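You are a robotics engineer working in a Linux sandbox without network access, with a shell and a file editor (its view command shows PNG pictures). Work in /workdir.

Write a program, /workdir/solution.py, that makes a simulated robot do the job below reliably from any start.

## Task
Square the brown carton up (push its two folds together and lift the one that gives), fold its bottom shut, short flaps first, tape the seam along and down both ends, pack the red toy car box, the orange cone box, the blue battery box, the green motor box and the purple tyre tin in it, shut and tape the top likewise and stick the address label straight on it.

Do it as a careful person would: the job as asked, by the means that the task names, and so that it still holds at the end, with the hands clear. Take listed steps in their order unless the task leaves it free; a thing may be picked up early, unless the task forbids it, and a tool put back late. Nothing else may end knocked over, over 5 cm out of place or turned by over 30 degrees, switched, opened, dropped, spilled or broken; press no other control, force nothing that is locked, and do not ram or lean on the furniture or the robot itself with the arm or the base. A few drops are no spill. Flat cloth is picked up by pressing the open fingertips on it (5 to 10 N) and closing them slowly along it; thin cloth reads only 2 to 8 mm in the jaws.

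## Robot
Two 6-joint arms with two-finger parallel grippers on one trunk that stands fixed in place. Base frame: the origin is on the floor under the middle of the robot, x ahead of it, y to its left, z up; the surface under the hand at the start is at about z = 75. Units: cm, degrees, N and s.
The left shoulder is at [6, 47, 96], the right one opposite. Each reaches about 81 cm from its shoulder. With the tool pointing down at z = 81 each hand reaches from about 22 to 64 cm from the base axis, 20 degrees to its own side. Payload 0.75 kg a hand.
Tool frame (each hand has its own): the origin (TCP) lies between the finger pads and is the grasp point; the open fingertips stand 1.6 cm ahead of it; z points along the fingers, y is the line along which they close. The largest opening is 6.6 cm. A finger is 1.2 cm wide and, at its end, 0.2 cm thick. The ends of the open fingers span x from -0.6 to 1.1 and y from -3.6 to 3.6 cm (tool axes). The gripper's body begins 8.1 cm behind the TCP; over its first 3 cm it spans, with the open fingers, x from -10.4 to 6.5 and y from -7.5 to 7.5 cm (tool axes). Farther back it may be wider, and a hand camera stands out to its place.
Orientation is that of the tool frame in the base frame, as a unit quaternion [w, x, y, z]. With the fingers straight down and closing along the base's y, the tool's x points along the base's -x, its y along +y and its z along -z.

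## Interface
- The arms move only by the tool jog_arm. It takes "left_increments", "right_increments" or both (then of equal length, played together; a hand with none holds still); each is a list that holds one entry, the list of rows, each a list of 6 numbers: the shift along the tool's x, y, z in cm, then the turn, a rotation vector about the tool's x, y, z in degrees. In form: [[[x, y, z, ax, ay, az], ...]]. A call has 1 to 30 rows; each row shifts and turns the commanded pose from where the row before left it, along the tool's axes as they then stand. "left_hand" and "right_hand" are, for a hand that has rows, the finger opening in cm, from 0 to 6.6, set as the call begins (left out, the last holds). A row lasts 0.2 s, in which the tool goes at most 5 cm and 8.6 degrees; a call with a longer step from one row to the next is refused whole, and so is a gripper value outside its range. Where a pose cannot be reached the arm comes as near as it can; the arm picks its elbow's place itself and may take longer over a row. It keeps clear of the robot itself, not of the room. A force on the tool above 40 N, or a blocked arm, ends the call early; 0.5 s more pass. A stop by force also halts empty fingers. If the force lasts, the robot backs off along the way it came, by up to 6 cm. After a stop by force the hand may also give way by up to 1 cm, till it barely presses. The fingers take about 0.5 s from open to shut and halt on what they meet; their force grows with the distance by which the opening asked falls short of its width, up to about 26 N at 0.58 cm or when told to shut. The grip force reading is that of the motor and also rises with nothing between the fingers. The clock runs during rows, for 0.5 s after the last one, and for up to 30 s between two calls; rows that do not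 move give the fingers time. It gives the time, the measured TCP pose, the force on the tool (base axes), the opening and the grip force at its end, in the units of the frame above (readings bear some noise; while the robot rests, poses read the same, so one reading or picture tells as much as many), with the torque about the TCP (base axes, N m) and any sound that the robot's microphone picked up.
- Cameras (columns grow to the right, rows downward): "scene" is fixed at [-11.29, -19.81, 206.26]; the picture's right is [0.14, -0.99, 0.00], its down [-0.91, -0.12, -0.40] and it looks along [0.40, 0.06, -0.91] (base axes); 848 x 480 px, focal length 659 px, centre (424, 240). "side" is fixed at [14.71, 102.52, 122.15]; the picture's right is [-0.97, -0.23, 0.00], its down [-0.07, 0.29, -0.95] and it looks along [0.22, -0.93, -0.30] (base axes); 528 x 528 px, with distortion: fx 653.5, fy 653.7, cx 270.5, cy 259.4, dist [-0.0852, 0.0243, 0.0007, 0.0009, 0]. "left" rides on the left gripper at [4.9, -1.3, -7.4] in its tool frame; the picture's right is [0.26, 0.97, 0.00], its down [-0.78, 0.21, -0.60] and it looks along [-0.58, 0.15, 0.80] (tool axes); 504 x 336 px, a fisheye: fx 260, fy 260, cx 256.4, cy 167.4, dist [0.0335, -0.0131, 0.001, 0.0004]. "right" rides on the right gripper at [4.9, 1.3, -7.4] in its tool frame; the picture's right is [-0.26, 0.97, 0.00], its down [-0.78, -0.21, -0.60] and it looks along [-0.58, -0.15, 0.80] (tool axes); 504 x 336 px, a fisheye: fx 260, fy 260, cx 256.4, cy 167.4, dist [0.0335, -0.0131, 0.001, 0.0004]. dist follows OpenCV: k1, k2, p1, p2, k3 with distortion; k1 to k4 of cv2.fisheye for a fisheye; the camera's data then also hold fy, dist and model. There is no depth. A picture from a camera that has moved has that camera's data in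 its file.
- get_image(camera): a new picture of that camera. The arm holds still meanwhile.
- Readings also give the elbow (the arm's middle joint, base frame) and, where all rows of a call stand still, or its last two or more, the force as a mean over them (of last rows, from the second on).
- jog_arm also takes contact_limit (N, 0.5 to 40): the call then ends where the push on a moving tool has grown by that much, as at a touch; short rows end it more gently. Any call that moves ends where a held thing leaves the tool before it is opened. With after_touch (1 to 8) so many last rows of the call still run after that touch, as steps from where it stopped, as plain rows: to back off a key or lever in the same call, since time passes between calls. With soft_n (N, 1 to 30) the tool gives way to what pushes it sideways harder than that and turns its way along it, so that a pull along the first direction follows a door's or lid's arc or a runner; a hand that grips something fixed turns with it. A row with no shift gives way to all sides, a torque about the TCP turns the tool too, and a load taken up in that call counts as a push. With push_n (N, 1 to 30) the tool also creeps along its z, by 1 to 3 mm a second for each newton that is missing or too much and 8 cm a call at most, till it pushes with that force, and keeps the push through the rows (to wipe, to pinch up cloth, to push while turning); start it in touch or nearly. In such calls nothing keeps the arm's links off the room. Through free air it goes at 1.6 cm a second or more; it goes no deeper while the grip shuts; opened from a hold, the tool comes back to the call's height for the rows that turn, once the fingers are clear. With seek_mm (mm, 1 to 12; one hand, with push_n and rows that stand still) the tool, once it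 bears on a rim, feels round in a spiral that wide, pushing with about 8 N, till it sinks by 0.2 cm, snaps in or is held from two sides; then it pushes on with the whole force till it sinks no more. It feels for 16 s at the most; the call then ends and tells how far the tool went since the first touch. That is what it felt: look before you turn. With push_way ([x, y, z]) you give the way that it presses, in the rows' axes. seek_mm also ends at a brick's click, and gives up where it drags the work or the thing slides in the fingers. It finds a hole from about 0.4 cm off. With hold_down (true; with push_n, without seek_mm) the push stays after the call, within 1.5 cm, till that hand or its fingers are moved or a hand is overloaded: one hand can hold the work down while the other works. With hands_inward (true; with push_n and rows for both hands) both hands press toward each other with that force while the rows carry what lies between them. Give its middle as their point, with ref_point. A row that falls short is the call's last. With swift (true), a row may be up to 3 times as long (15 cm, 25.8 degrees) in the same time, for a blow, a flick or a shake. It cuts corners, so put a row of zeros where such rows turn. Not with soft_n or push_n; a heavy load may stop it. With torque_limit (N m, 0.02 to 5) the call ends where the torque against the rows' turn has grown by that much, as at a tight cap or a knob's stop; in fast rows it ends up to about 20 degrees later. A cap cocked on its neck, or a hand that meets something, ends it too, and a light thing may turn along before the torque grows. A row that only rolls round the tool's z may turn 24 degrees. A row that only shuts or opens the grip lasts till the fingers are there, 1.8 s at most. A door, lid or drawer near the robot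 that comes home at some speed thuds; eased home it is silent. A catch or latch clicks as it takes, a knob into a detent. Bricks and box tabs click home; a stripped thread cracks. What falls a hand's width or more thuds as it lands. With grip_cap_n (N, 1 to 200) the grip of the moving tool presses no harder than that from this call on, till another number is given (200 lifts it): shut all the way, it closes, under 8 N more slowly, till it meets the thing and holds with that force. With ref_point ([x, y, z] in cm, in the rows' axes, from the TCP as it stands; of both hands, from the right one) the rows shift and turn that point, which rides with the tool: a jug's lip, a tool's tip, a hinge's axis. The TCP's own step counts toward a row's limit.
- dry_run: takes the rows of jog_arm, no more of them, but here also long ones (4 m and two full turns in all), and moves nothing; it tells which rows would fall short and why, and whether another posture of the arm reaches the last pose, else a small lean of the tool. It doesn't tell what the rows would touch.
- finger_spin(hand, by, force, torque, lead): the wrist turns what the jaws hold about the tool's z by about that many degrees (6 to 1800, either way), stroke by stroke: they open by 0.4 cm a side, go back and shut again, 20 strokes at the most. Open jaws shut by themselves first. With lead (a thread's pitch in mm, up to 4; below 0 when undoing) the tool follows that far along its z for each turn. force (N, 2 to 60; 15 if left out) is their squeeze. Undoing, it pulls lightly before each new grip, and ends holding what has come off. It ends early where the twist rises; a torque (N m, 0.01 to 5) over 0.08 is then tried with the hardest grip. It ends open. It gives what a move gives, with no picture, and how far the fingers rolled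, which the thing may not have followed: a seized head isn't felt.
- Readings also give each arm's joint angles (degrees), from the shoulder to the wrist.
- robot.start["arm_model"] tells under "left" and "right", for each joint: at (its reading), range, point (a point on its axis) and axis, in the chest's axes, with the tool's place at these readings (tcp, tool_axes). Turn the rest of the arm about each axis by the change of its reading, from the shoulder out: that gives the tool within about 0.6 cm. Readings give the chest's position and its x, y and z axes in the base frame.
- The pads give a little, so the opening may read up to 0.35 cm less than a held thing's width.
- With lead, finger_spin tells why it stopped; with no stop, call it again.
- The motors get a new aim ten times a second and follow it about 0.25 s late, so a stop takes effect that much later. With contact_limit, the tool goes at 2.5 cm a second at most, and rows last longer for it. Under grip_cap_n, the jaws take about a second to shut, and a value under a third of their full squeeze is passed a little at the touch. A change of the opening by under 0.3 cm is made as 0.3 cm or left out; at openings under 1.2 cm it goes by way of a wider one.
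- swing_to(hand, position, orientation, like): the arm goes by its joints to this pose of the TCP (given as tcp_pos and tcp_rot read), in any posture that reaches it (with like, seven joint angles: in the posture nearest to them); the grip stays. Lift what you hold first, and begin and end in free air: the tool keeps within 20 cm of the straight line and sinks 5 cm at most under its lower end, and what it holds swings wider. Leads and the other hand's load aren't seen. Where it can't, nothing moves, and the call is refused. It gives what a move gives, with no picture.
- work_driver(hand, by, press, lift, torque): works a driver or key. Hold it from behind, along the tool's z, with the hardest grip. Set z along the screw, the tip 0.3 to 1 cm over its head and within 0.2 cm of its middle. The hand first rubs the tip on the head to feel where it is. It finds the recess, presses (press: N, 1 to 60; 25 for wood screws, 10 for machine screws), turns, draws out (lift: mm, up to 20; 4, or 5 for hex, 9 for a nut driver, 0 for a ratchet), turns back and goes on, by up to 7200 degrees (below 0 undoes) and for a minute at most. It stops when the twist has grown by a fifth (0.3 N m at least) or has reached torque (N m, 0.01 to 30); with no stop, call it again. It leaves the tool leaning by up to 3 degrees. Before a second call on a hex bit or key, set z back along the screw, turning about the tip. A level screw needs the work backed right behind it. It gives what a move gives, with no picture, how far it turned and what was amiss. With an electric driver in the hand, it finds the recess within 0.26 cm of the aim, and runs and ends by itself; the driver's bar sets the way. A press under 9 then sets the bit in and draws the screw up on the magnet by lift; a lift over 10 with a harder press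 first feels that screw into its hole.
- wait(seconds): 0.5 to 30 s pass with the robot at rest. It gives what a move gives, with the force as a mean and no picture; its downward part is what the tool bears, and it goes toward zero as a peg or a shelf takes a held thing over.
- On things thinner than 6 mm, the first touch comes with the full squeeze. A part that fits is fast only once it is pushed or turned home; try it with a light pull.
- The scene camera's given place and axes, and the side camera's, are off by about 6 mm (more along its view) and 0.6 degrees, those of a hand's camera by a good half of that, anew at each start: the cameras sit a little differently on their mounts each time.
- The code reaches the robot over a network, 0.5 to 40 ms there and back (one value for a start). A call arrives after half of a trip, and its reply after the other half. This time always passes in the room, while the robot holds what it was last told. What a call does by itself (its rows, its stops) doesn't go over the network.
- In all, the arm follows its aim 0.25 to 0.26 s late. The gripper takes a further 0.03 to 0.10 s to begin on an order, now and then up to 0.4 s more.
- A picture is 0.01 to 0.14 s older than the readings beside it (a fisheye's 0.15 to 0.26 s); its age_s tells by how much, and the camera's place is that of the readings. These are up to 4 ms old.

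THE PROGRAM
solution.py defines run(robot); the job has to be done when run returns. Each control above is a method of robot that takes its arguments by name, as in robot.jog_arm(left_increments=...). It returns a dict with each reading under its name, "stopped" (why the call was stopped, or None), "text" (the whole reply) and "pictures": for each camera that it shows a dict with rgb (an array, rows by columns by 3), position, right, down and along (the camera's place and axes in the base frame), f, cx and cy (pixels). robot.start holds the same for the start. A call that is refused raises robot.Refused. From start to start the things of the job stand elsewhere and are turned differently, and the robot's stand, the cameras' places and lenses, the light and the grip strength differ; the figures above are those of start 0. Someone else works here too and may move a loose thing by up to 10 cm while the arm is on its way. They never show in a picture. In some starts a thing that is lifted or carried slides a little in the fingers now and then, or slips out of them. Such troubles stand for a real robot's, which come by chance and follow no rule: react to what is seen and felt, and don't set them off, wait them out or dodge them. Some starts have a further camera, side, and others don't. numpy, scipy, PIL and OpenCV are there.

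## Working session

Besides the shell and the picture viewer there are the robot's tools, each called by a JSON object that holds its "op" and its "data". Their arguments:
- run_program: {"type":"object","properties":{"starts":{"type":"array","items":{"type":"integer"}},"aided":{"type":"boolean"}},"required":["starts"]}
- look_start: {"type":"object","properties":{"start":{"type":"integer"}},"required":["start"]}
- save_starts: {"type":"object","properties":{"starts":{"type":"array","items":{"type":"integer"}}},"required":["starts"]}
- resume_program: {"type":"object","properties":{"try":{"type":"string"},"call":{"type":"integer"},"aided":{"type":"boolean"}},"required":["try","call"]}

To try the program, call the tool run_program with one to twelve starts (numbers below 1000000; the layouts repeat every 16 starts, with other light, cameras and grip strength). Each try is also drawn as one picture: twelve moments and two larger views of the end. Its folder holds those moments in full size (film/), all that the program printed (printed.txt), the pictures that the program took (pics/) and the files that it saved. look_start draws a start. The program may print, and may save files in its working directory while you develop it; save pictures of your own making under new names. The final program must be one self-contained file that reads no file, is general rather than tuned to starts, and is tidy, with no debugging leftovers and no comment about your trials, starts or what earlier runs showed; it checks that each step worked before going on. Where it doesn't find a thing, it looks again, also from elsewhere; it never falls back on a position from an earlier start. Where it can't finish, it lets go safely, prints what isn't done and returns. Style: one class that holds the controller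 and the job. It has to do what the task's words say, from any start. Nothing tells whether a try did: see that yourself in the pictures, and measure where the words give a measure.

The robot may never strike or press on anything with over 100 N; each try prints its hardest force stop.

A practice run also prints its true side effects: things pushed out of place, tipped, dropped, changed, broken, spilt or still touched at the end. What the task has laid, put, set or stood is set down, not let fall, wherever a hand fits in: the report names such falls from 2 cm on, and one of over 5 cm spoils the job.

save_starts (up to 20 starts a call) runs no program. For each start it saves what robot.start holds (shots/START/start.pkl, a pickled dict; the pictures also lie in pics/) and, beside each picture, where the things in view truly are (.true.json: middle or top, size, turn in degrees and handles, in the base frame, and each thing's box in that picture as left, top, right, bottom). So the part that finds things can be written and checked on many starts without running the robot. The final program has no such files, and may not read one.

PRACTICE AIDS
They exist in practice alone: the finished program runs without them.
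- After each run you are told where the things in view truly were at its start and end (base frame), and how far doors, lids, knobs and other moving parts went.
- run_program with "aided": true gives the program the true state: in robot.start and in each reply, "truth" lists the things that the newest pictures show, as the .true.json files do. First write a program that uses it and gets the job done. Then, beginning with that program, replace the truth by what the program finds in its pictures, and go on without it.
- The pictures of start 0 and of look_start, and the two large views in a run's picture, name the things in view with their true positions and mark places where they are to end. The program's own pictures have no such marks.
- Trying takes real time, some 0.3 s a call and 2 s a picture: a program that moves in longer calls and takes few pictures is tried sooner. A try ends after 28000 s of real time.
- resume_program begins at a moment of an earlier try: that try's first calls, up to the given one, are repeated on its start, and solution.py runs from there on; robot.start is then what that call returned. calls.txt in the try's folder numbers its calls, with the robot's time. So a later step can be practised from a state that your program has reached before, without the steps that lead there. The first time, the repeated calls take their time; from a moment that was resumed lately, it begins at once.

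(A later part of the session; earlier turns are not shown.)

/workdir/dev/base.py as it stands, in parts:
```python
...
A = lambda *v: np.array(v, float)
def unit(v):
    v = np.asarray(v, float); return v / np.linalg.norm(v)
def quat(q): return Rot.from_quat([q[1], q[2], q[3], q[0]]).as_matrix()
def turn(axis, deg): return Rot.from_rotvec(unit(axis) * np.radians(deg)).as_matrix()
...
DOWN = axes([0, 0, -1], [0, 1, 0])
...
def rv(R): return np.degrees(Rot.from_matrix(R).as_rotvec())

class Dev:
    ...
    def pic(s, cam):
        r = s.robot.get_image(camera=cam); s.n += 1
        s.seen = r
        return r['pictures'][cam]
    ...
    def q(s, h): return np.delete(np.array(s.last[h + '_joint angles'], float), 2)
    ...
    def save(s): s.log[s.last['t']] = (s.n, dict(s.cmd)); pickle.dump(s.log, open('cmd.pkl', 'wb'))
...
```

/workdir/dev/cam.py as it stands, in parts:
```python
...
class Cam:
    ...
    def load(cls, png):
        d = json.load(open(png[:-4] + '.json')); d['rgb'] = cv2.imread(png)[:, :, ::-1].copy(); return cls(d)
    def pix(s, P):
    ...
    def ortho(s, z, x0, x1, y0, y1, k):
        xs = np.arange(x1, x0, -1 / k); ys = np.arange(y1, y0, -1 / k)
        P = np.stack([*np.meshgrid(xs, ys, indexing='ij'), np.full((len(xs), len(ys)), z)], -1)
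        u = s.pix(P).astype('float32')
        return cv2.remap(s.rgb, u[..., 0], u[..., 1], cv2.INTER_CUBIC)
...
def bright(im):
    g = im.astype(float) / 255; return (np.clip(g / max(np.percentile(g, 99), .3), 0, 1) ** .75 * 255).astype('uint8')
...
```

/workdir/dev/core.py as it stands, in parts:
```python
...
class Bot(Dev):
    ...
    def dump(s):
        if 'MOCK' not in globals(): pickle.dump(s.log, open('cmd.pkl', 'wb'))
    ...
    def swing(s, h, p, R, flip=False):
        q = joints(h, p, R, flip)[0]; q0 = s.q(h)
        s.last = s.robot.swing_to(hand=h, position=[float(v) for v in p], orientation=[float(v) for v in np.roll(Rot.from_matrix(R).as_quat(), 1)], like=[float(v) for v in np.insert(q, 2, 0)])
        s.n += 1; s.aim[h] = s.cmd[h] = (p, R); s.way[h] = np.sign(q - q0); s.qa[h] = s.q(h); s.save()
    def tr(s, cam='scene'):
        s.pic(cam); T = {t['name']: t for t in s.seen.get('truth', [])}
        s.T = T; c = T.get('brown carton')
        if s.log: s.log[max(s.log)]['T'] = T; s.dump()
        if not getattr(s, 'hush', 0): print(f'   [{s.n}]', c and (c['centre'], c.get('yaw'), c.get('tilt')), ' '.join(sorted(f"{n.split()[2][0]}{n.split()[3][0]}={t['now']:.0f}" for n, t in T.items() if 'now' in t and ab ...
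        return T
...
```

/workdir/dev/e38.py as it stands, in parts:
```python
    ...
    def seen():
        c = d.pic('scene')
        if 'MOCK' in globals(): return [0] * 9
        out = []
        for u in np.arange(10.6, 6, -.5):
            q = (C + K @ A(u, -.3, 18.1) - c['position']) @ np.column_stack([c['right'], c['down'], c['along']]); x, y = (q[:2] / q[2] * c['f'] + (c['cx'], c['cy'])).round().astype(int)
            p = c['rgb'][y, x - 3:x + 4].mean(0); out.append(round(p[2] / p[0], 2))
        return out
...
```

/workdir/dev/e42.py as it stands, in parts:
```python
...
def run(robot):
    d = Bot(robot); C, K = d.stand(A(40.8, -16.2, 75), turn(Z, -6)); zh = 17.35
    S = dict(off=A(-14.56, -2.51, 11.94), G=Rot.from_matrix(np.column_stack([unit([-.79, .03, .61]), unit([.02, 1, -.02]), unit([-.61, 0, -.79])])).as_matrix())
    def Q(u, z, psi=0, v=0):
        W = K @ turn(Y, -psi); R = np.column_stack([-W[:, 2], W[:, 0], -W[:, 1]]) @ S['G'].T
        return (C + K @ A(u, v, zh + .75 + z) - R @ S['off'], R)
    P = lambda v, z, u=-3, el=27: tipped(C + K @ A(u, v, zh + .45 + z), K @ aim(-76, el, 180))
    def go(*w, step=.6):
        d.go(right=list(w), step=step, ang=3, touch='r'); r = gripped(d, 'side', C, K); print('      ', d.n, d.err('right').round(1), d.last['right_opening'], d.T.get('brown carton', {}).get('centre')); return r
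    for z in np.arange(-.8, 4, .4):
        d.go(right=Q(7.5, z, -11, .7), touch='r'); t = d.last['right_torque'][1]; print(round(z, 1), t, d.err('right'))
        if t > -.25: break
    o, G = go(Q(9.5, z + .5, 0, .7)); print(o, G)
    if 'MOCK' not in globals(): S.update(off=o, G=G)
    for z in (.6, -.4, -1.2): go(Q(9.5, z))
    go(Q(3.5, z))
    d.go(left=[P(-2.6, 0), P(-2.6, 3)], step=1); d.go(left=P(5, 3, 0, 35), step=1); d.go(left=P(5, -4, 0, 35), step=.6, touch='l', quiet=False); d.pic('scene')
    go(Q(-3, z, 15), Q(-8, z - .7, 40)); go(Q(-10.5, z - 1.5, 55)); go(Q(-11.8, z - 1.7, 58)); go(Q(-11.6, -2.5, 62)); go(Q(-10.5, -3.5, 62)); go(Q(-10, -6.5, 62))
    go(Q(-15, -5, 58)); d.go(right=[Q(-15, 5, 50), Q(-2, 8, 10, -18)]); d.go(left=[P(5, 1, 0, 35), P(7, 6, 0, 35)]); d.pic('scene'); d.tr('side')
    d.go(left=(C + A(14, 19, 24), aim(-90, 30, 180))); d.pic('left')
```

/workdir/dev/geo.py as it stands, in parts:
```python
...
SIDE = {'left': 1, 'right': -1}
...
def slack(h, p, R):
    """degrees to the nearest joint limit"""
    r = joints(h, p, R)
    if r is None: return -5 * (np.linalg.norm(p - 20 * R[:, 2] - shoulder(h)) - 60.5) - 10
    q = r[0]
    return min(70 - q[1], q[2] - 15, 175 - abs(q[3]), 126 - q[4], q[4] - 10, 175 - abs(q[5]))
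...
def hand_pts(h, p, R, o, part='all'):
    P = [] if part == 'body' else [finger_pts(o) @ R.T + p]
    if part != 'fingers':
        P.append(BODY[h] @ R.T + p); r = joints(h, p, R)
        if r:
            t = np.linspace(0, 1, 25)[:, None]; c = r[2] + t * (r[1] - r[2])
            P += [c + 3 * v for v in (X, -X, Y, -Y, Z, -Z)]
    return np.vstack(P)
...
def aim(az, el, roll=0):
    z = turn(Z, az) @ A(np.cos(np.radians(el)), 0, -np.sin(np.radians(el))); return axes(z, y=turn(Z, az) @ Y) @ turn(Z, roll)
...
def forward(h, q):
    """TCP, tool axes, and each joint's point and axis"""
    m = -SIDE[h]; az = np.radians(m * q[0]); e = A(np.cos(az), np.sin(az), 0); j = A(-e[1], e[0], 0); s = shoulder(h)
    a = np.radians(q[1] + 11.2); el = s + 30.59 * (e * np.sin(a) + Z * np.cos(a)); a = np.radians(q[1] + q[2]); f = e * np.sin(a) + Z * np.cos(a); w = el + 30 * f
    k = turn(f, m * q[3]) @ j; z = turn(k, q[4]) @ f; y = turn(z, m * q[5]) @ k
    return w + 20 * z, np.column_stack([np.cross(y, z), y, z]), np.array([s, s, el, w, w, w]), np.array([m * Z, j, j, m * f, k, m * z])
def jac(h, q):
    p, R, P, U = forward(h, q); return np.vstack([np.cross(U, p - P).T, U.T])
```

View /workdir/v/a.png

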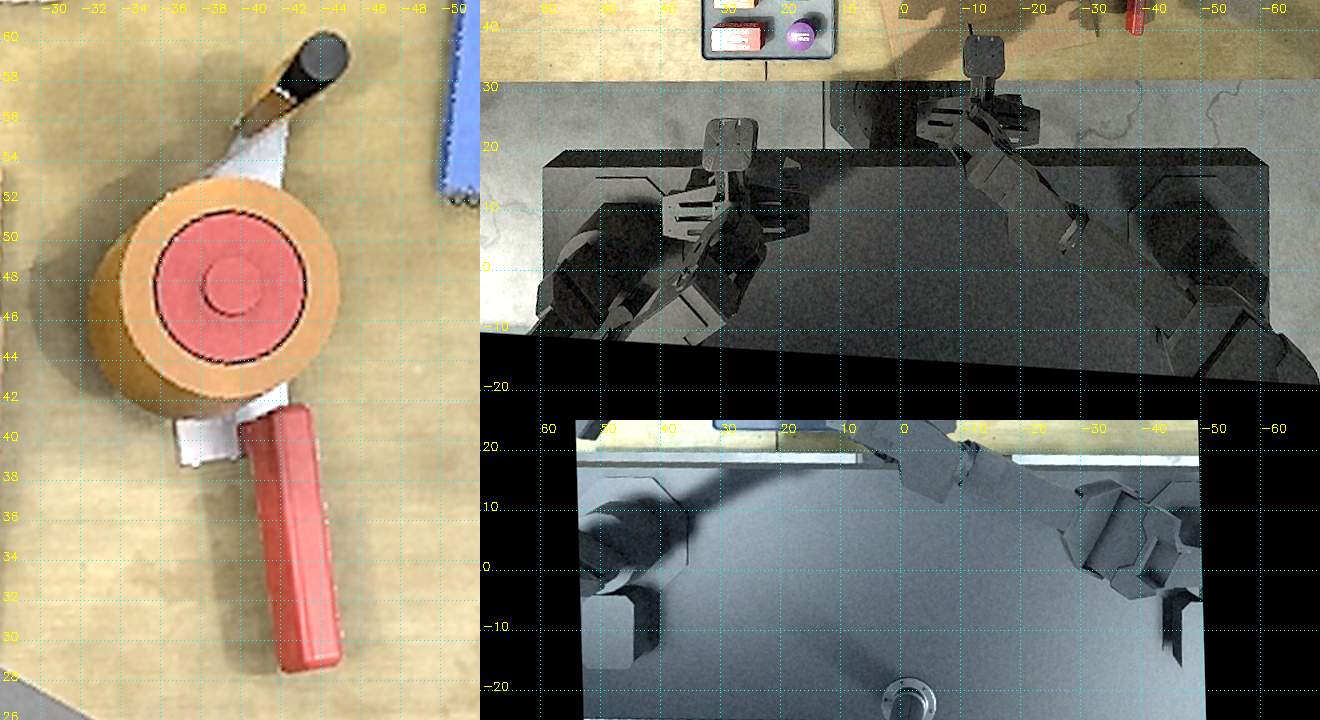

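```bash
cd /workdir; ls runs/060*/pics runs/061*/pics | tr '\n' ' ' | sed 's/[0-9]*_[a-z]*.true.json//g; s/[0-9]*_[a-z]*.json//g' | tr -s ' '; dev/m -r 060 2 660 right/0 ; cp v/a.png v/b.png; dev/m -r 061 2 660 side/6/228,60,528,360 ; python3 -c "
import cv2,numpy as np
a=cv2.imread('v/a.png')[:,:660];b=cv2.imread('v/b.png')[:,:660];b=np.pad(b,((0,a.shape[0]-b.shape[0]),(0,0),(0,0)));cv2.imwrite('v/a.png',np.hstack([a,b]))"
```

```text
runs/060_start11/pics: 208_side.png 209_side.png 213_side.png 217_right.png 221_side.png 226_side.png 227_scene.png 228_right.png 231_side.png 233_side.png 235_side.png runs/061_start11/pics: 229_right.png 230_side.png 233_side.png 235_side.png 237_side.png 238_side.png 240_side.png 243_side.png 245_side.png 247_side.png 249_side.png 251_side.png 253_side.png 255_side.png /workdir/runs/060_start11 1 (440, 1320, 3)
/workdir/runs/061_start11 1 (660, 1320, 3)
```

View /workdir/v/a.png

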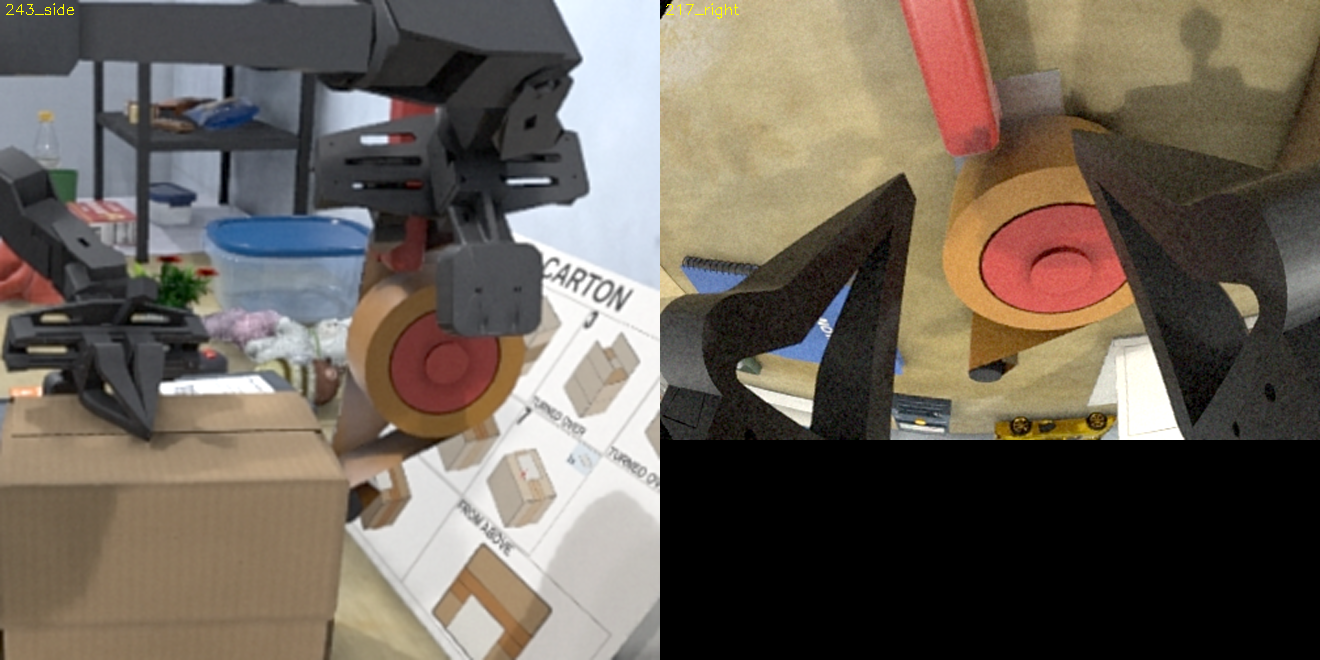

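```bash
cd /workdir; python3 - <<'E'
s=open('dev/e42.py').read()
i=s.index("    go(Q(-3, z, 15)")
s=s[:i]+"""    go(Q(-3, z, 0), Q(-9, z, 5)); d.go(right=[Q(-9, 5, 5), Q(0, 8, 0, -20)]); d.go(left=[P(5, 1, 0, 35), P(7, 6, 0, 35)]); d.pic('scene'); d.tr('side')
    d.go(left=(C + A(17, 12, 30), aim(-75, 35, 180))); d.pic('left')
    d.go(left=(C + A(17, 12, 22), aim(-90, 30, 180))); d.pic('left')
"""
open('dev/e42.py','w').write(s)
E
dev/b core turnlib flaplib e42; dev/mock | tail -2
```

```text
       233 [ 0.  -0.1 -0. ] 0 [41.6, -8.6, 87.6]
   LIMIT left -99 [ 40.  48.  36.  38.  54. 132.]
```

```bash
cd /workdir; sed -i "s/C + A(17, 12, 30), aim(-75, 35, 180)/C + A(15, 18, 28), aim(-85, 35, 180)/; s/C + A(17, 12, 22), aim(-90, 30, 180)/C + A(16, 17, 22), aim(-80, 30, 180)/" dev/e42.py; dev/b core turnlib flaplib e42; dev/mock | tail -1
```

```text
mock ok
```

{"op": "resume_program", "data": {"try": "061_start11", "call": 222, "aided": true}}

```text
start 11: the program ran to its end; ended at 301 s after 32 calls; force stops 0; side effects: parcel gun is still touched; picture: runs/062_start11/film.png
truly, at the start (base frame, cm): brown carton middle [41.1, -3.0, 75.2], turned -92.0 degrees; red toy car box middle [27.7, 29.3, 77.2], turned -90.0 degrees; brown carton inside top [36.6, -2.9, 82.8], turned -92.0 degrees; orange cone box middle [35.1, 29.7, 77.0], turned -90.0 degrees; blue battery box middle [42.0, 26.5, 77.2], turned -90.0 degrees; green motor box middle [36.1, 18.5, 76.9], turned -90.0 degrees; purple tyre tin middle [28.1, 18.1, 77.2], turned -90.0 degrees; address label middle [53.8, 17.8, 82.5], turned -86.0 degrees; grey order tray middle [34.5, 24.5, 75.6], turned -90.0 degrees; brown carton left bottom flap middle [32.7, 0.8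, 75.8], turned to 0.0 degrees (shut 90.0, open 0.0); brown carton front bottom flap middle [32.2, -2.7, 75.2], turned to 0.0 degrees (shut 90.0, open 0.0); brown carton left wall middle [41.2, 0.5, 75.8], turned to 2.0 degrees (shut 90.0, open 0.0); label feeder middle [56.4, 18.0, 78.7], turned -86.0 degrees; remote control middle [56.2, 44.0, 76.3], turned -86.0 degrees; brown carton back bottom flap middle [31.8, -17.7, 76.1], turned to 0.0 degrees (shut 90.0, open 0.0); brown carton left top flap middle [49.7, 0.2, 75.8], turned to 0.0 degrees (shut 90.0, open 0.0)
truly, at the end (base frame, cm): brown carton middle [41.6, -8.8, 87.6], turned 174.0 degrees; red toy car box middle [27.7, 29.3, 77.2], turned -90.0 degrees; brown carton inside top [40.8, -16.4, 92.1], turned 174.0 degrees; orange cone box middle [35.1, 29.8, 77.0], turned -90.0 degrees; blue battery box middle [42.0, 26.6, 77.2], turned -90.0 degrees; green motor box middle [36.1, 18.6, 76.9], turned -90.0 degrees; purple tyre tin middle [28.2, 18.1, 77.2], turned -90.0 degrees; address label middle [53.8, 17.8, 82.5], turned -86.0 degrees; red tape gun middle [43.2, -37.2, 115.1], turned -81.0 degrees; brown carton left bottom flap middle [47.8, -17.0, 92.3], turned to 90.0 degrees (shut 90.0, open 0.0); brown carton left wall middle [51.6, -17.5, 87.6], turned to 87.4 degrees (shut 90.0, open 0.0); brown carton front bottom flap middle [41.2, -12.6, 92.7], turned to 90.1 degrees (shut 90.0, open 0.0); carton leaflet middle [71.2, -11.2, 88.3], turned -89.0 degrees; label feeder middle [56.4, 18.0, 78.7], turned -86.0 degrees; brown carton front top flap middle [41.6, -8.9, 78.8], turned to 2.1 degrees (shut 90.0, open 0.0); brown carton left top flap middle [51.6, -17.5, 79.2], turned to -0.0 degrees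 (shut 90.0, open 0.0)
truly, parts that move: brown carton left bottom flap turns from 90 (shut) to 0 (open) degrees: 0 at the start, 0 to 90 on the way, 90 at the end; brown carton front bottom flap turns from 90 (shut) to 0 (open) degrees: 0 at the start, 0 to 90.1 on the way, 90.1 at the end; brown carton left wall turns from 90 (shut) to 0 (open) degrees: 2 at the start, 2 to 87.4 on the way, 87.4 at the end; brown carton back bottom flap turns from 90 (shut) to 0 (open) degrees: 0 at the start, 0 to 90.3 on the way, 90.3 at the end; brown carton left top flap turns from 90 (shut) to 0 (open) degrees: 0 at the start, 0 to 0 on the way, -0 at the end; brown carton right bottom flap turns from 90 (shut) to 0 (open) degrees: 88.6 at the start, 88.6 to 90 on the way, 90 at the end; brown carton back wall turns from 90 (shut) to 0 (open) degrees: 92.6 at the start, 92.6 to 92.6 on the way, 92.6 at the end; brown carton front top flap turns from 90 (shut) to 0 (open) degrees: 1.1 at the start, 1.1 to 3.7 on the way, 2.1 at the end
   [223] ([41.6, -8.6, 87.6], 174.0, 90) bb=90 fb=90 lb=90 rb=90 rw=87 
-0.8 -0.32 [ 0.55 -0.38  0.42]
-0.4 -0.56 [ 0.63 -0.39  0.12]
0.0 -0.58 [ 0.58 -0.36 -0.  ]
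0.4 -0.64 [ 0.55 -0.38 -0.02]
0.8 -0.49 [ 0.46 -0.37  0.21]
1.2 -0.42 [ 0.45 -0.34  0.42]
1.6 -0.1 [ 0.15 -0.04  0.3 ]
      roller [9.8 1.  2.1] lean 0 -1 ty 0.19 ez -0.1 
       232 [ 0.2  0.  -0.1] 2.16 [41.6, -8.6, 87.6]
[-14.31  -2.42  12.16] [[-0.79  0.02 -0.61]
 [ 0.03  1.   -0.  ]
 [ 0.61 -0.02 -0.79]]
      roller [9.4 0.1 1.2] lean 0 0 ty 0.22 ez 0.7 
       234 [0.1 0.2 0.7] 2.16 [41.6, -8.6, 87.6]
      roller [9.5 0.3 1.2] lean 0 1 ty 0.41 ez 1.7 
       236 [-0.1  0.1  1.7] 2.16 [41.6, -8.6, 87.6]
      roller [9.5 0.4 1.2] lean 1 1 ty 0.52 ez 2.5 
       238 [-0.2 -0.   2.5] 2.16 [41.6, -8.6, 87.6]
      roller [4.  0.4 1.2] lean 2 1 ty 0.18 ez 2.6 
       240 [-0.1  0.1  2.6] 2.16 [41.6, -8.6, 87.6]
#243 l p=[ 41.4 -10.5  94.1] e=[ 0.4 -0.7  4.6] r=[-4 -1  1] F=[-1  1 18] o=0.0 j=[ 51  40  70  63  28 103] 
      roller [-8.   0.6  1.3] lean 8 1 ty -0.04 ez 2.3 
       246 [0.1 0.1 2.3] 2.16 [41.6, -8.5, 87.6]
   [250] ([41.6, -8.8, 87.6], 174.0, 90) bb=90 fb=90 lb=90 rb=90 rw=87
```

```bash
cd /workdir; dev/m 3 560 left/a scene/-1/330,120,630,320; grep -h -A12 leaflet runs/062*/pics/*left.true.json | tr -d ' \n' | cut -c1-400
```

```text
/workdir/runs/062_start11 3 (373, 1680, 3)grep: runs/062*/pics/*left.true.json: No such file or directory
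```

View /workdir/v/a.png

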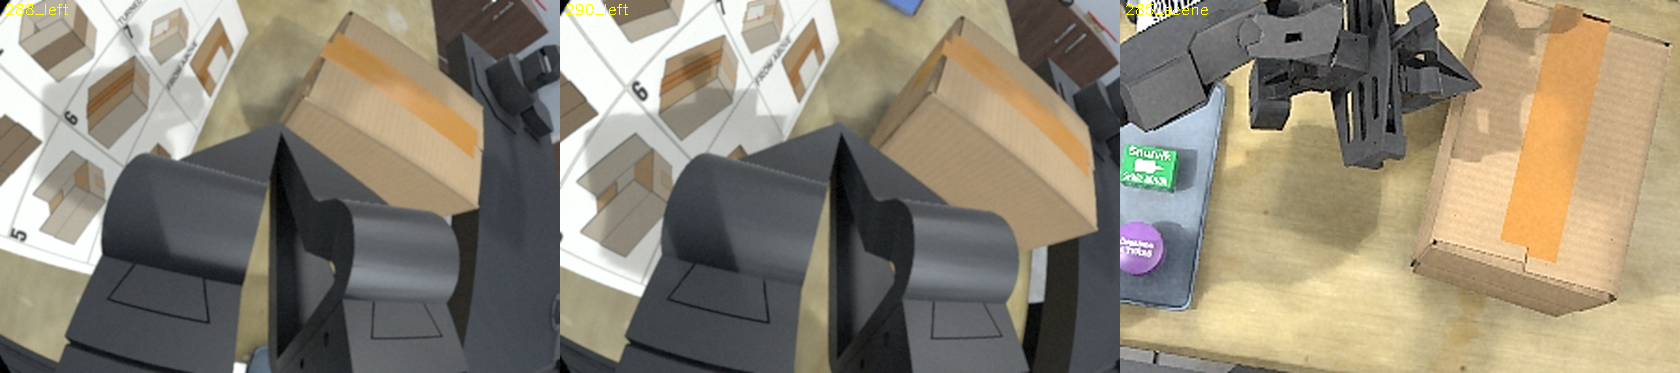

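```bash
cd /workdir; cat > s/o2.py <<'E'
import sys,glob; sys.path.insert(0,'dev')
from cam import *
exec(open('dev/base.py').read())
def face(c,O,a,b,w,h,k=24):
    i,j=np.meshgrid(np.arange(-w,w,1/k),np.arange(-h,h,1/k)); P=O+i[...,None]*a+j[...,None]*b
    u=c.pix(P).astype('float32'); im=bright(cv2.remap(c.rgb,u[...,0],u[...,1],cv2.INTER_CUBIC))
    im[::k*2,::4]=(0,255,255); im[::4,::k*2]=(0,255,255); return im
K=turn(Z,-6); C=A(40.8,-16.4,75)
c=Cam.load(sorted(glob.glob('runs/062*/pics/*_left.png'))[-1])
a=face(c,C+K@A(11.35,0,12.1),K[:,1],-Z,16,10)
c=Cam.load(sorted(glob.glob('runs/062*/pics/*_scene.png'))[-1])
b=face(c,C+K@A(0,0,18.1),K[:,0],-K[:,1],16,10)
save('v/a.png',np.hstack([a,b]))
E
python3 s/o2.py
```

```text
(no output)
```

View /workdir/v/a.png

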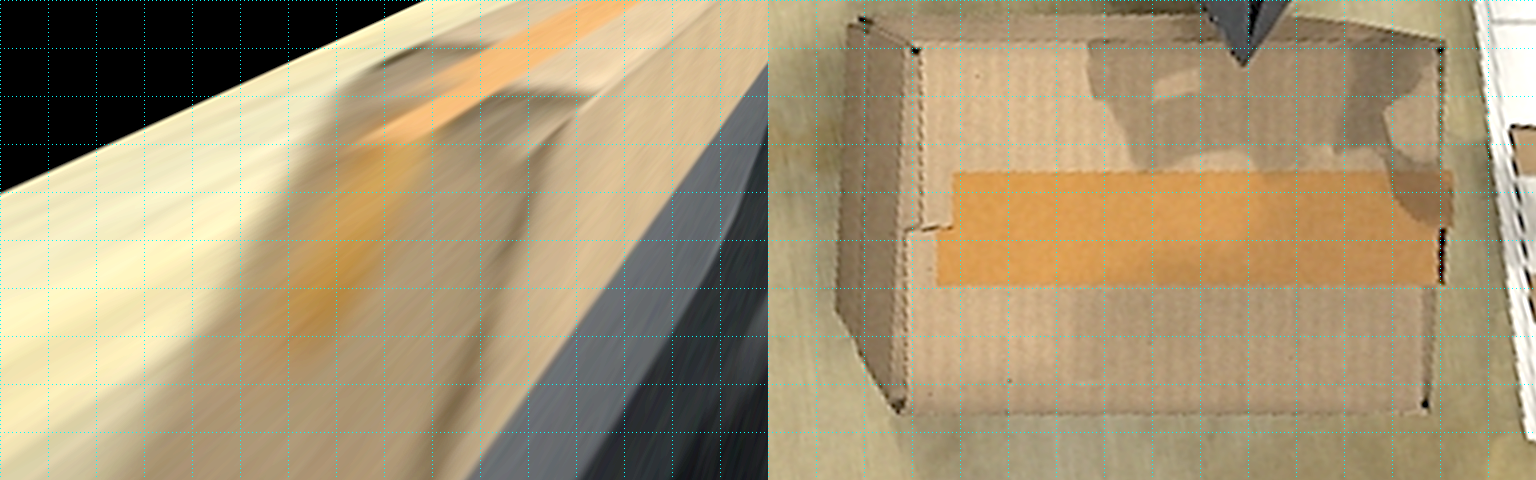

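```bash
cd /workdir
cat dev/fitcam.py; cat shots/11/pics/000_left.json | tr -d ' \n' | cut -c1-700; python3 -c "
import pickle;s=pickle.load(open('shots/11/start.pkl','rb'));print(s.keys());print(s['arm_model']['left']); print(s['pictures']['left'].keys())"
```

```text
exec(open('/workdir/dev/view.py').read()); exec(open('/workdir/dev/cam.py').read())
from scipy.optimize import least_squares
import copy
S8=np.array(list(itertools.product((-.5,.5),repeat=3)))
def fitcam(cam, things, names=('red toy','orange','blue b','green m','purple','address','grey order','label f')):
    H,W=cam.rgb.shape[:2]; obs=[]
    for t in things:
        if t['name'].startswith(names) and 'box' in t and t.get('tilt',0)<3:
            b=t['box']; m=np.array([b[0]>1,b[1]>1,b[2]<W-2,b[3]<H-2])
            if m.all(): obs.append(((S8*t['size'])@turn(Z,t['yaw']).T+t['centre'],np.array(b,float)))
    if len(obs)<3: return None
    def mk(x):
        c=copy.copy(cam); c.p=cam.p+x[:3]; c.R=Rot.from_rotvec(np.radians(x[3:])).as_matrix()@cam.R; return c
    def f(x):
        c=mk(x); return np.concatenate([np.r_[c.pix(P).min(0),c.pix(P).max(0)]-b for P,b in obs]+[x[:3]*.3])
    r=least_squares(f,np.zeros(6),loss='soft_l1'); return mk(r.x),r.x,np.abs(r.fun).mean(),len(obs)
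{"position":[32.14,29.38,106.68],"right":[-0.255,0.967,0.0067],"down":[0.7816,0.2021,0.59],"along":[0.5691,0.1558,-0.8073],"f":260.0,"cx":256.4,"cy":167.4,"fy":260.0,"dist":[0.0335,-0.0131,0.001,0.0004],"model":"fisheye","age_s":0.248}
dict_keys(['stopped', 'text', 't', 'left_tcp_pos', 'left_tcp_rot', 'left_force', 'left_torque', 'left_opening', 'left_finger_force', 'left_joint angles', 'left_elbow', 'right_tcp_pos', 'right_tcp_rot', 'right_force', 'right_torque', 'right_opening', 'right_finger_force', 'right_joint angles', 'right_elbow', 'chest position', 'chest axes', 'pictures', 'arm_model'])
{'at': [27.59, -0.18, 0.0, 103.12, 0.09, 77.63, 27.47], 'range': [[-175.0, 175.0], [-104.0, 70.0], [0.0, 0.0], [2.0, 178.0], [-175.0, 175.0], [-105.0, 126.0], [-175.0, 175.0]], 'point': [[6.0, 47.0, -4.8], [6.0, 47.0, 0.0], [6.0, 47.0, 0.0], [11.2, 44.28, 30.02], [28.47, 35.26, 25.54], [37.11, 30.74, 23.3], [37.01, 30.78, 12.83]], 'axis': [[0.0, 0.0, -1.0], [0.4632, 0.8863, 0.0], [0.0, 0.0, 0.0], [0.4632, 0.8863, 0.0], [-0.8638, 0.4514, 0.224], [0.4628, 0.8864, -0.0016], [0.0095, -0.0032, 1.0]], 'slides': [False, False, False, False, False, False, False], 'tcp': [36.93, 30.81, 3.33], 'tool_axes': [[-1.0, 0.0009, 0.0088], [0.0009, 1.0, 0.0032], [-0.0088, 0.0032, -1.0]]}
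dict_keys(['position', 'right', 'down', 'along', 'f', 'cx', 'cy', 'fy', 'dist', 'model', 'age_s', 'rgb'])
```

```bash
cd /workdir; cat > dev/e43.py <<'E'
def run(robot):
    d = Bot(robot); rng = np.random.default_rng(1); out = []; d.hush = 1
    T = {t['name']: t for t in robot.start['truth']}; goal = A(*T['green motor box']['centre'])
    park = {h: (A(25, 45 * SIDE[h], 108), DOWN) for h in SIDE}
    d.go(left=park['left'], right=park['right'], step=4.5); d.tr('scene'); out.append(('scene', {k: v for k, v in d.seen.items()}))
    for h in SIDE:
        n = 0; cam = A(-.58, .15 * SIDE[h], .8)
        while n < 26:
            p = A(rng.uniform(22, 55), rng.uniform(-15, 45) if h == 'left' else rng.uniform(-35, 8), rng.uniform(97, 112))
            R = aim(rng.uniform(-130, 130), rng.uniform(5, 90), rng.choice([0, 0, 180, 90, -90]) + rng.uniform(-20, 20))
            if slack(h, p, R) < 8 or unit(goal - p + 7.4 * R[:, 2]) @ R @ cam < .88 or hand_pts(h, p, R, 6.6)[:, 2].min() < 92: continue
            try: d.swing(h, p, R)
            except robot.Refused: continue
            robot.wait(seconds=.6); d.tr(h); r = dict(d.seen); r['pictures'] = {h: {k: v for k, v in r['pictures'][h].items() if k != 'rgb'}}; r['way'] = d.way[h]; out.append((h, r)); n += 1
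        d.swing(h, *park[h])
    pickle.dump(out, open('calib.pkl', 'wb'))
E
dev/b core e43
```

```text
(no output)
```

{"op": "run_program", "data": {"starts": [0,4,9], "aided": true}}

```text
start 0: the program ran to its end; ended at 175 s after 160 calls; force stops 0; side effects: none; picture: runs/063_start0/film.png
truly, at the start (base frame, cm): brown carton middle [42.5, -19.2, 75.2], turned -86.0 degrees; red toy car box middle [32.7, 14.3, 77.2], turned -90.0 degrees; brown carton inside top [38.1, -19.5, 82.8], turned -86.0 degrees; orange cone box middle [40.1, 14.7, 77.0], turned -90.0 degrees; blue battery box middle [47.0, 11.5, 77.2], turned -90.0 degrees; green motor box middle [41.1, 3.5, 76.9], turned -90.0 degrees; purple tyre tin middle [33.1, 3.1, 77.2], turned -90.0 degrees; address label middle [62.0, 3.2, 82.5], turned -94.0 degrees; brown carton left bottom flap middle [33.8, -16.3, 75.8], turned to 0.0 degrees (shut 90.0, open 0.0); brown carton left wall middle [42.2, -15.7, 75.8], turned to 2.0 degrees (shut 90.0, open 0.0); brown carton front bottom flap middle [33.6, -19.9, 75.2], turned to 0.0 degrees (shut 90.0, open 0.0); brown carton left top flap middle [50.7, -15.0, 75.8], turned to 0.0 degrees (shut 90.0, open 0.0); brown carton front top flap middle [51.4, -18.5, 75.2], turned to 0.0 degrees (shut 90.0, open 0.0); brown carton back wall middle [43.7, -34.1, 76.1], turned to 178.0 degrees (shut 90.0, open 0.0); brown carton back bottom flap middle [34.8, -34.8, 76.1], turned to 0.0 degrees (shut 90.0, open 0.0); grey order tray middle [39.5, 9.5, 75.6], turned -90.0 degrees
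truly, at the end (base frame, cm): brown carton middle [42.5, -19.2, 75.2], turned -86.0 degrees; red toy car box middle [32.7, 14.3, 77.2], turned -90.0 degrees; brown carton inside top [38.1, -19.5, 82.8], turned -86.0 degrees; orange cone box middle [40.1, 14.7, 77.0], turned -90.0 degrees; blue battery box middle [47.0, 11.5, 77.2], turned -90.0 degrees; green motor box middle [41.1, 3.5, 76.9], turned -90.0 degrees; purple tyre tin middle [33.1, 3.1, 77.2], turned -90.0 degrees; address label middle [62.0, 3.2, 82.5], turned -94.0 degrees; brown carton back bottom flap middle [34.8, -34.8, 76.1], turned to 0.0 degrees (shut 90.0, open 0.0); red tape gun middle [43.9, -50.9, 77.9], turned -7.0 degrees; brown carton back wall middle [43.7, -34.1, 76.1], turned to 178.0 degrees (shut 90.0, open 0.0); brown carton front bottom flap middle [33.6, -19.9, 75.2], turned to 0.0 degrees (shut 90.0, open 0.0); brown carton back top flap middle [52.5, -33.5, 76.1], turned to 0.0 degrees (shut 90.0, open 0.0); brown carton left bottom flap middle [33.8, -16.3, 75.8], turned to 0.0 degrees (shut 90.0, open 0.0)
truly, parts that move: brown carton left bottom flap turns from 90 (shut) to 0 (open) degrees: 0 at the start, 0 to 0 on the way, 0 at the end; brown carton left wall turns from 90 (shut) to 0 (open) degrees: 2 at the start, 2 to 2 on the way, 2 at the end; brown carton front bottom flap turns from 90 (shut) to 0 (open) degrees: 0 at the start, 0 to 0 on the way, 0 at the end; brown carton left top flap turns from 90 (shut) to 0 (open) degrees: 0 at the start, 0 to 0 on the way, 0 at the end; brown carton front top flap turns from 90 (shut) to 0 (open) degrees: 0 at the start, 0 to 0 on the way, 0 at the end; brown carton back wall turns from 90 (shut) to 0 (open) degrees: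 178 at the start, 178 to 178 on the way, 178 at the end; brown carton back bottom flap turns from 90 (shut) to 0 (open) degrees: 0 at the start, 0 to 0 on the way, 0 at the end; brown carton back top flap turns from 90 (shut) to 0 (open) degrees: 0 at the start, 0 to 0 on the way, 0 at the end

start 4: the program ran to its end; ended at 188 s after 160 calls; force stops 0; side effects: none; picture: runs/063_start4/film.png
truly, at the start (base frame, cm): brown carton middle [38.5, -1.5, 75.2], turned -79.0 degrees; red toy car box middle [41.1, 32.6, 77.2], turned -179.0 degrees; brown carton inside top [34.1, -2.3, 82.8], turned -79.0 degrees; orange cone box middle [41.6, 25.2, 77.0], turned -179.0 degrees; blue battery box middle [38.5, 18.2, 77.2], turned -179.0 degrees; green motor box middle [30.4, 24.0, 76.9], turned -179.0 degrees; purple tyre tin middle [29.9, 32.0, 77.2], turned -179.0 degrees; address label middle [62.0, 12.8, 82.5], turned -97.0 degrees; brown carton left wall middle [37.8, 2.0, 75.8], turned to 2.0 degrees (shut 90.0, open 0.0); brown carton left bottom flap middle [29.5, 0.4, 75.8], turned to 0.0 degrees (shut 90.0, open 0.0); grey order tray middle [36.4, 25.7, 75.6], turned -179.0 degrees; brown carton front bottom flap middle [29.8, -3.2, 75.2], turned to 0.0 degrees (shut 90.0, open 0.0); brown carton left top flap middle [46.1, 3.6, 75.8], turned to 0.0 degrees (shut 90.0, open 0.0); brown carton back wall middle [41.3, -16.2, 76.1], turned to 178.0 degrees (shut 90.0, open 0.0); brown carton front top flap middle [47.2, 0.2, 75.2], turned to 0.0 degrees (shut 90.0, open 0.0); brown carton back bottom flap middle [32.6, -17.9, 76.1], turned to 0.0 degrees (shut 90.0, open 0.0)
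truly, at the end (base frame, cm): brown carton middle [38.5, -1.5, 75.2], turned -79.0 degrees; red toy car box middle [41.1, 32.6, 77.2], turned -179.0 degrees; brown carton inside top [34.1, -2.3, 82.8], turned -79.0 degrees; orange cone box middle [41.6, 25.2, 77.0], turned -179.0 degrees; blue battery box middle [38.5, 18.2, 77.2], turned -179.0 degrees; green motor box middle [30.4, 24.0, 76.9], turned -179.0 degrees; purple tyre tin middle [29.9, 32.0, 77.2], turned -179.0 degrees; address label middle [62.0, 12.8, 82.5], turned -97.0 degrees; red tape gun middle [47.7, -43.2, 77.9], turned 24.0 degrees; grey order tray middle [36.4, 25.7, 75.6], turned -179.0 degrees; brown carton right bottom flap middle [33.6, -21.3, 75.4], turned to -0.0 degrees (shut 90.0, open 0.0); brown carton back bottom flap middle [32.6, -17.9, 76.1], turned to 0.0 degrees (shut 90.0, open 0.0); brown carton right wall middle [42.0, -19.7, 75.4], turned to 2.0 degrees (shut 90.0, open 0.0)
truly, parts that move: brown carton left wall turns from 90 (shut) to 0 (open) degrees: 2 at the start, 2 to 2 on the way, 2 at the end; brown carton left bottom flap turns from 90 (shut) to 0 (open) degrees: 0 at the start, 0 to 0 on the way, 0 at the end; brown carton front bottom flap turns from 90 (shut) to 0 (open) degrees: 0 at the start, 0 to 0 on the way, 0 at the end; brown carton left top flap turns from 90 (shut) to 0 (open) degrees: 0 at the start, 0 to 0 on the way, 0 at the end; brown carton back wall turns from 90 (shut) to 0 (open) degrees: 178 at the start, 178 to 178 on the way, 178 at the end; brown carton front top flap turns from 90 (shut) to 0 (open) degrees: 0 at the start, 0 to 0 on the way, 0 at the end; brown carton back bottom flap turns from 90 (shut) to 0 (open) degrees: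 0 at the start, 0 to 0 on the way, 0 at the end; brown carton right bottom flap turns from 90 (shut) to 0 (open) degrees: -0 at the start, -0 to -0 on the way, -0 at the end

start 9: the program ran to its end; ended at 170 s after 160 calls; force stops 0; side effects: none; picture: runs/063_start9/film.png
truly, at the start (base frame, cm): brown carton middle [50.8, -7.2, 75.2], turned -90.0 degrees; red toy car box middle [52.7, 12.8, 77.2], turned 88.0 degrees; brown carton inside top [46.3, -7.2, 82.8], turned -90.0 degrees; orange cone box middle [45.3, 12.6, 77.0], turned 88.0 degrees; blue battery box middle [38.5, 16.1, 77.2], turned 88.0 degrees; green motor box middle [44.7, 23.9, 76.9], turned 88.0 degrees; purple tyre tin middle [52.7, 24.0, 77.2], turned 88.0 degrees; address label middle [63.9, 12.5, 82.5], turned -90.0 degrees; grey order tray middle [46.1, 17.8, 75.6], turned 88.0 degrees; brown carton left bottom flap middle [42.3, -3.7, 75.8], turned to 0.0 degrees (shut 90.0, open 0.0); brown carton front bottom flap middle [41.9, -7.2, 75.2], turned to 0.0 degrees (shut 90.0, open 0.0); brown carton back bottom flap middle [41.9, -22.2, 76.1], turned to 0.0 degrees (shut 90.0, open 0.0); brown carton left wall middle [50.8, -3.7, 75.8], turned to 2.0 degrees (shut 90.0, open 0.0); brown carton right bottom flap middle [42.3, -25.7, 75.4], turned to -0.0 degrees (shut 90.0, open 0.0); brown carton back wall middle [50.8, -22.2, 76.1], turned to 178.0 degrees (shut 90.0, open 0.0); label feeder middle [66.5, 12.5, 78.7], turned -90.0 degrees
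truly, at the end (base frame, cm): brown carton middle [50.8, -7.2, 75.2], turned -90.0 degrees; red toy car box middle [52.7, 12.8, 77.2], turned 88.0 degrees; brown carton inside top [46.3, -7.2, 82.8], turned -90.0 degrees; orange cone box middle [45.3, 12.6, 77.0], turned 88.0 degrees; blue battery box middle [38.5, 16.1, 77.2], turned 88.0 degrees; green motor box middle [44.7, 23.9, 76.9], turned 88.0 degrees; purple tyre tin middle [52.7, 24.0, 77.2], turned 88.0 degrees; address label middle [63.9, 12.5, 82.5], turned -90.0 degrees; brown carton right bottom flap middle [42.3, -25.7, 75.4], turned to -0.0 degrees (shut 90.0, open 0.0); red tape gun middle [51.6, -43.7, 77.9], turned -15.0 degrees; brown carton back bottom flap middle [41.9, -22.2, 76.1], turned to 0.0 degrees (shut 90.0, open 0.0)
truly, parts that move: brown carton left bottom flap turns from 90 (shut) to 0 (open) degrees: 0 at the start, 0 to 0 on the way, 0 at the end; brown carton front bottom flap turns from 90 (shut) to 0 (open) degrees: 0 at the start, 0 to 0 on the way, 0 at the end; brown carton back bottom flap turns from 90 (shut) to 0 (open) degrees: 0 at the start, 0 to 0 on the way, 0 at the end; brown carton left wall turns from 90 (shut) to 0 (open) degrees: 2 at the start, 2 to 2 on the way, 2 at the end; brown carton right bottom flap turns from 90 (shut) to 0 (open) degrees: -0 at the start, -0 to -0 on the way, -0 at the end; brown carton back wall turns from 90 (shut) to 0 (open) degrees: 178 at the start, 178 to 178 on the way, 178 at the end; brown carton left top flap turns from 90 (shut) to 0 (open) degrees: 0 at the start, 0 to 0 on the way, 0 at the end; brown carton front top flap turns from 90 (shut) to 0 (open) degrees: 0 at the start, 0 to 0 on the way, 0 at the end
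```

```bash
cd /workdir; ls runs | tail -3
```

```text
063_start0
063_start4
063_start9
```

```bash
cd /workdir; cat > s/cal1.py <<'E'
import sys,itertools,copy,glob; sys.path.insert(0,'dev')
from cam import *
exec(open('dev/base.py').read()); exec(open('dev/geo.py').read())
from scipy.optimize import least_squares
S8=np.array(list(itertools.product((-.5,.5),repeat=3)))
def fit(cam,things,W=504,H=336):
    obs=[]
    for t in things:
        if t['name'] in ('red toy car box','orange cone box','blue battery box','green motor box','address label','grey order tray','brown carton') and 'box' in t:
            b=np.array(t['box'],float); P=(S8*t['size'])@turn(Z,t['yaw']).T+t['centre']
            if ((unit(P.mean(0)-cam.p)@cam.R[:,2])>.45): obs.append((P,b,(b>[2,2,-9,-9])&(b<[999,999,W-3,H-3])))
    if sum(o[2].sum() for o in obs)<14: return None
    def mk(x):
        c=copy.copy(cam); c.p=cam.p+x[:3]; c.R=Rot.from_rotvec(np.radians(x[3:])).as_matrix()@cam.R; return c
    def f(x):
        c=mk(x); return np.concatenate([(np.r_[c.pix(P).min(0),c.pix(P).max(0)]-b)[m] for P,b,m in obs]+[x[:3]*.1])
    r=least_squares(f,np.zeros(6),loss='soft_l1',f_scale=.5); return mk(r.x),np.median(np.abs(r.fun)),np.sqrt(np.diag(np.linalg.inv(r.jac.T@r.jac)))*.3
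D={}
for st in (0,4,9):
  for h,r in pickle.load(open(f'runs/063_start{st}/calib.pkl','rb')):
    cam=Cam(r['pictures'][h]); o=fit(cam,r['truth'],*((848,480) if h=='scene' else (504,336)))
    if not o: continue
    c,res,sd=o
    if h=='scene': print(st,'scene',c.p-cam.p,rv(c.R@cam.R.T),res,sd); continue
    p,R=A(*r[h+'_tcp_pos']),quat(r[h+'_tcp_rot']); q=np.delete(A(*r[h+'_joint angles']),2)
    Rt=c.R@cam.R.T@R; pt=c.p-Rt@R.T@(cam.p-p)
    D.setdefault((st,h),[]).append(dict(q=q,p=p,R=R,pt=pt,Rt=Rt,way=r['way'],sd=sd,res=res))
    if st==0 and len(D[st,h])<13: print(h[0],q.round().astype(int),'dp',(pt-p).round(1),'dr',rv(Rt@R.T).round(1),'tool',rv(R.T@Rt).round(1),round(res,2),sd.max().round(2),(forward(h,q)[0]-p).round(2))
pickle.dump(D,open('s/cal.pkl','wb')); print({k:len(v) for k,v in D.items()})
E
python3 s/cal1.py
```

```text
{}
```

```bash
cd /workdir; python3 -c "
import pickle
L=pickle.load(open('runs/063_start0/calib.pkl','rb'))
for h,r in L[:3]: print(h,[(t['name'],t.get('box')) for t in r['truth']][:8], r['truth'][0].keys())"; ls runs/063_start0/pics | head -5; ls runs/063_start0
```

```text
scene [('brown carton', None), ('red toy car box', None), ('brown carton inside', None), ('orange cone box', None), ('blue battery box', None), ('green motor box', None), ('purple tyre tin', None), ('address label', None)] dict_keys(['name', 'centre', 'size', 'yaw', 'tilt', 'foot_top_z'])
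left [('brown carton', None), ('red toy car box', None), ('brown carton inside', None), ('orange cone box', None), ('blue battery box', None), ('green motor box', None), ('purple tyre tin', None), ('address label', None)] dict_keys(['name', 'centre', 'size', 'yaw', 'tilt', 'foot_top_z'])
left [('brown carton', None), ('red toy car box', None), ('brown carton inside', None), ('orange cone box', None), ('blue battery box', None), ('green motor box', None), ('purple tyre tin', None), ('address label', None)] dict_keys(['name', 'centre', 'size', 'yaw', 'tilt', 'foot_top_z'])
000_left.json
000_left.png
000_right.json
000_right.png
000_scene.json
calib.pkl
calls.txt
cmd.pkl
film
film.png
pics
printed.txt
solution.py
```

```bash
cd /workdir; cat > s/o3.py <<'E'
import sys,glob,os; sys.path.insert(0,'dev')
from cam import *
r='runs/063_start0/pics/'; fs=sorted(glob.glob(r+'*.png'),key=lambda f:int(os.path.basename(f).split('_')[0]))
print([os.path.basename(f) for f in fs][:12], len(fs))
sel=[f for f in fs if '000_' not in f]; ims=[]
for f in [sel[0],sel[1],sel[2],sel[5],sel[28],sel[31]]:
    c=Cam.load(f); ims.append(bright(c.ortho(75,15,75,-60,40,6)))
save('v/a.png',np.vstack([np.hstack(ims[:3]),np.hstack(ims[3:])]))
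E
python3 s/o3.py
```

```text
['000_scene.png', '000_left.png', '000_right.png', '000_side.png', '002_scene.png', '005_left.png', '009_left.png', '012_left.png', '016_left.png', '019_left.png', '023_left.png', '026_left.png'] 57
```

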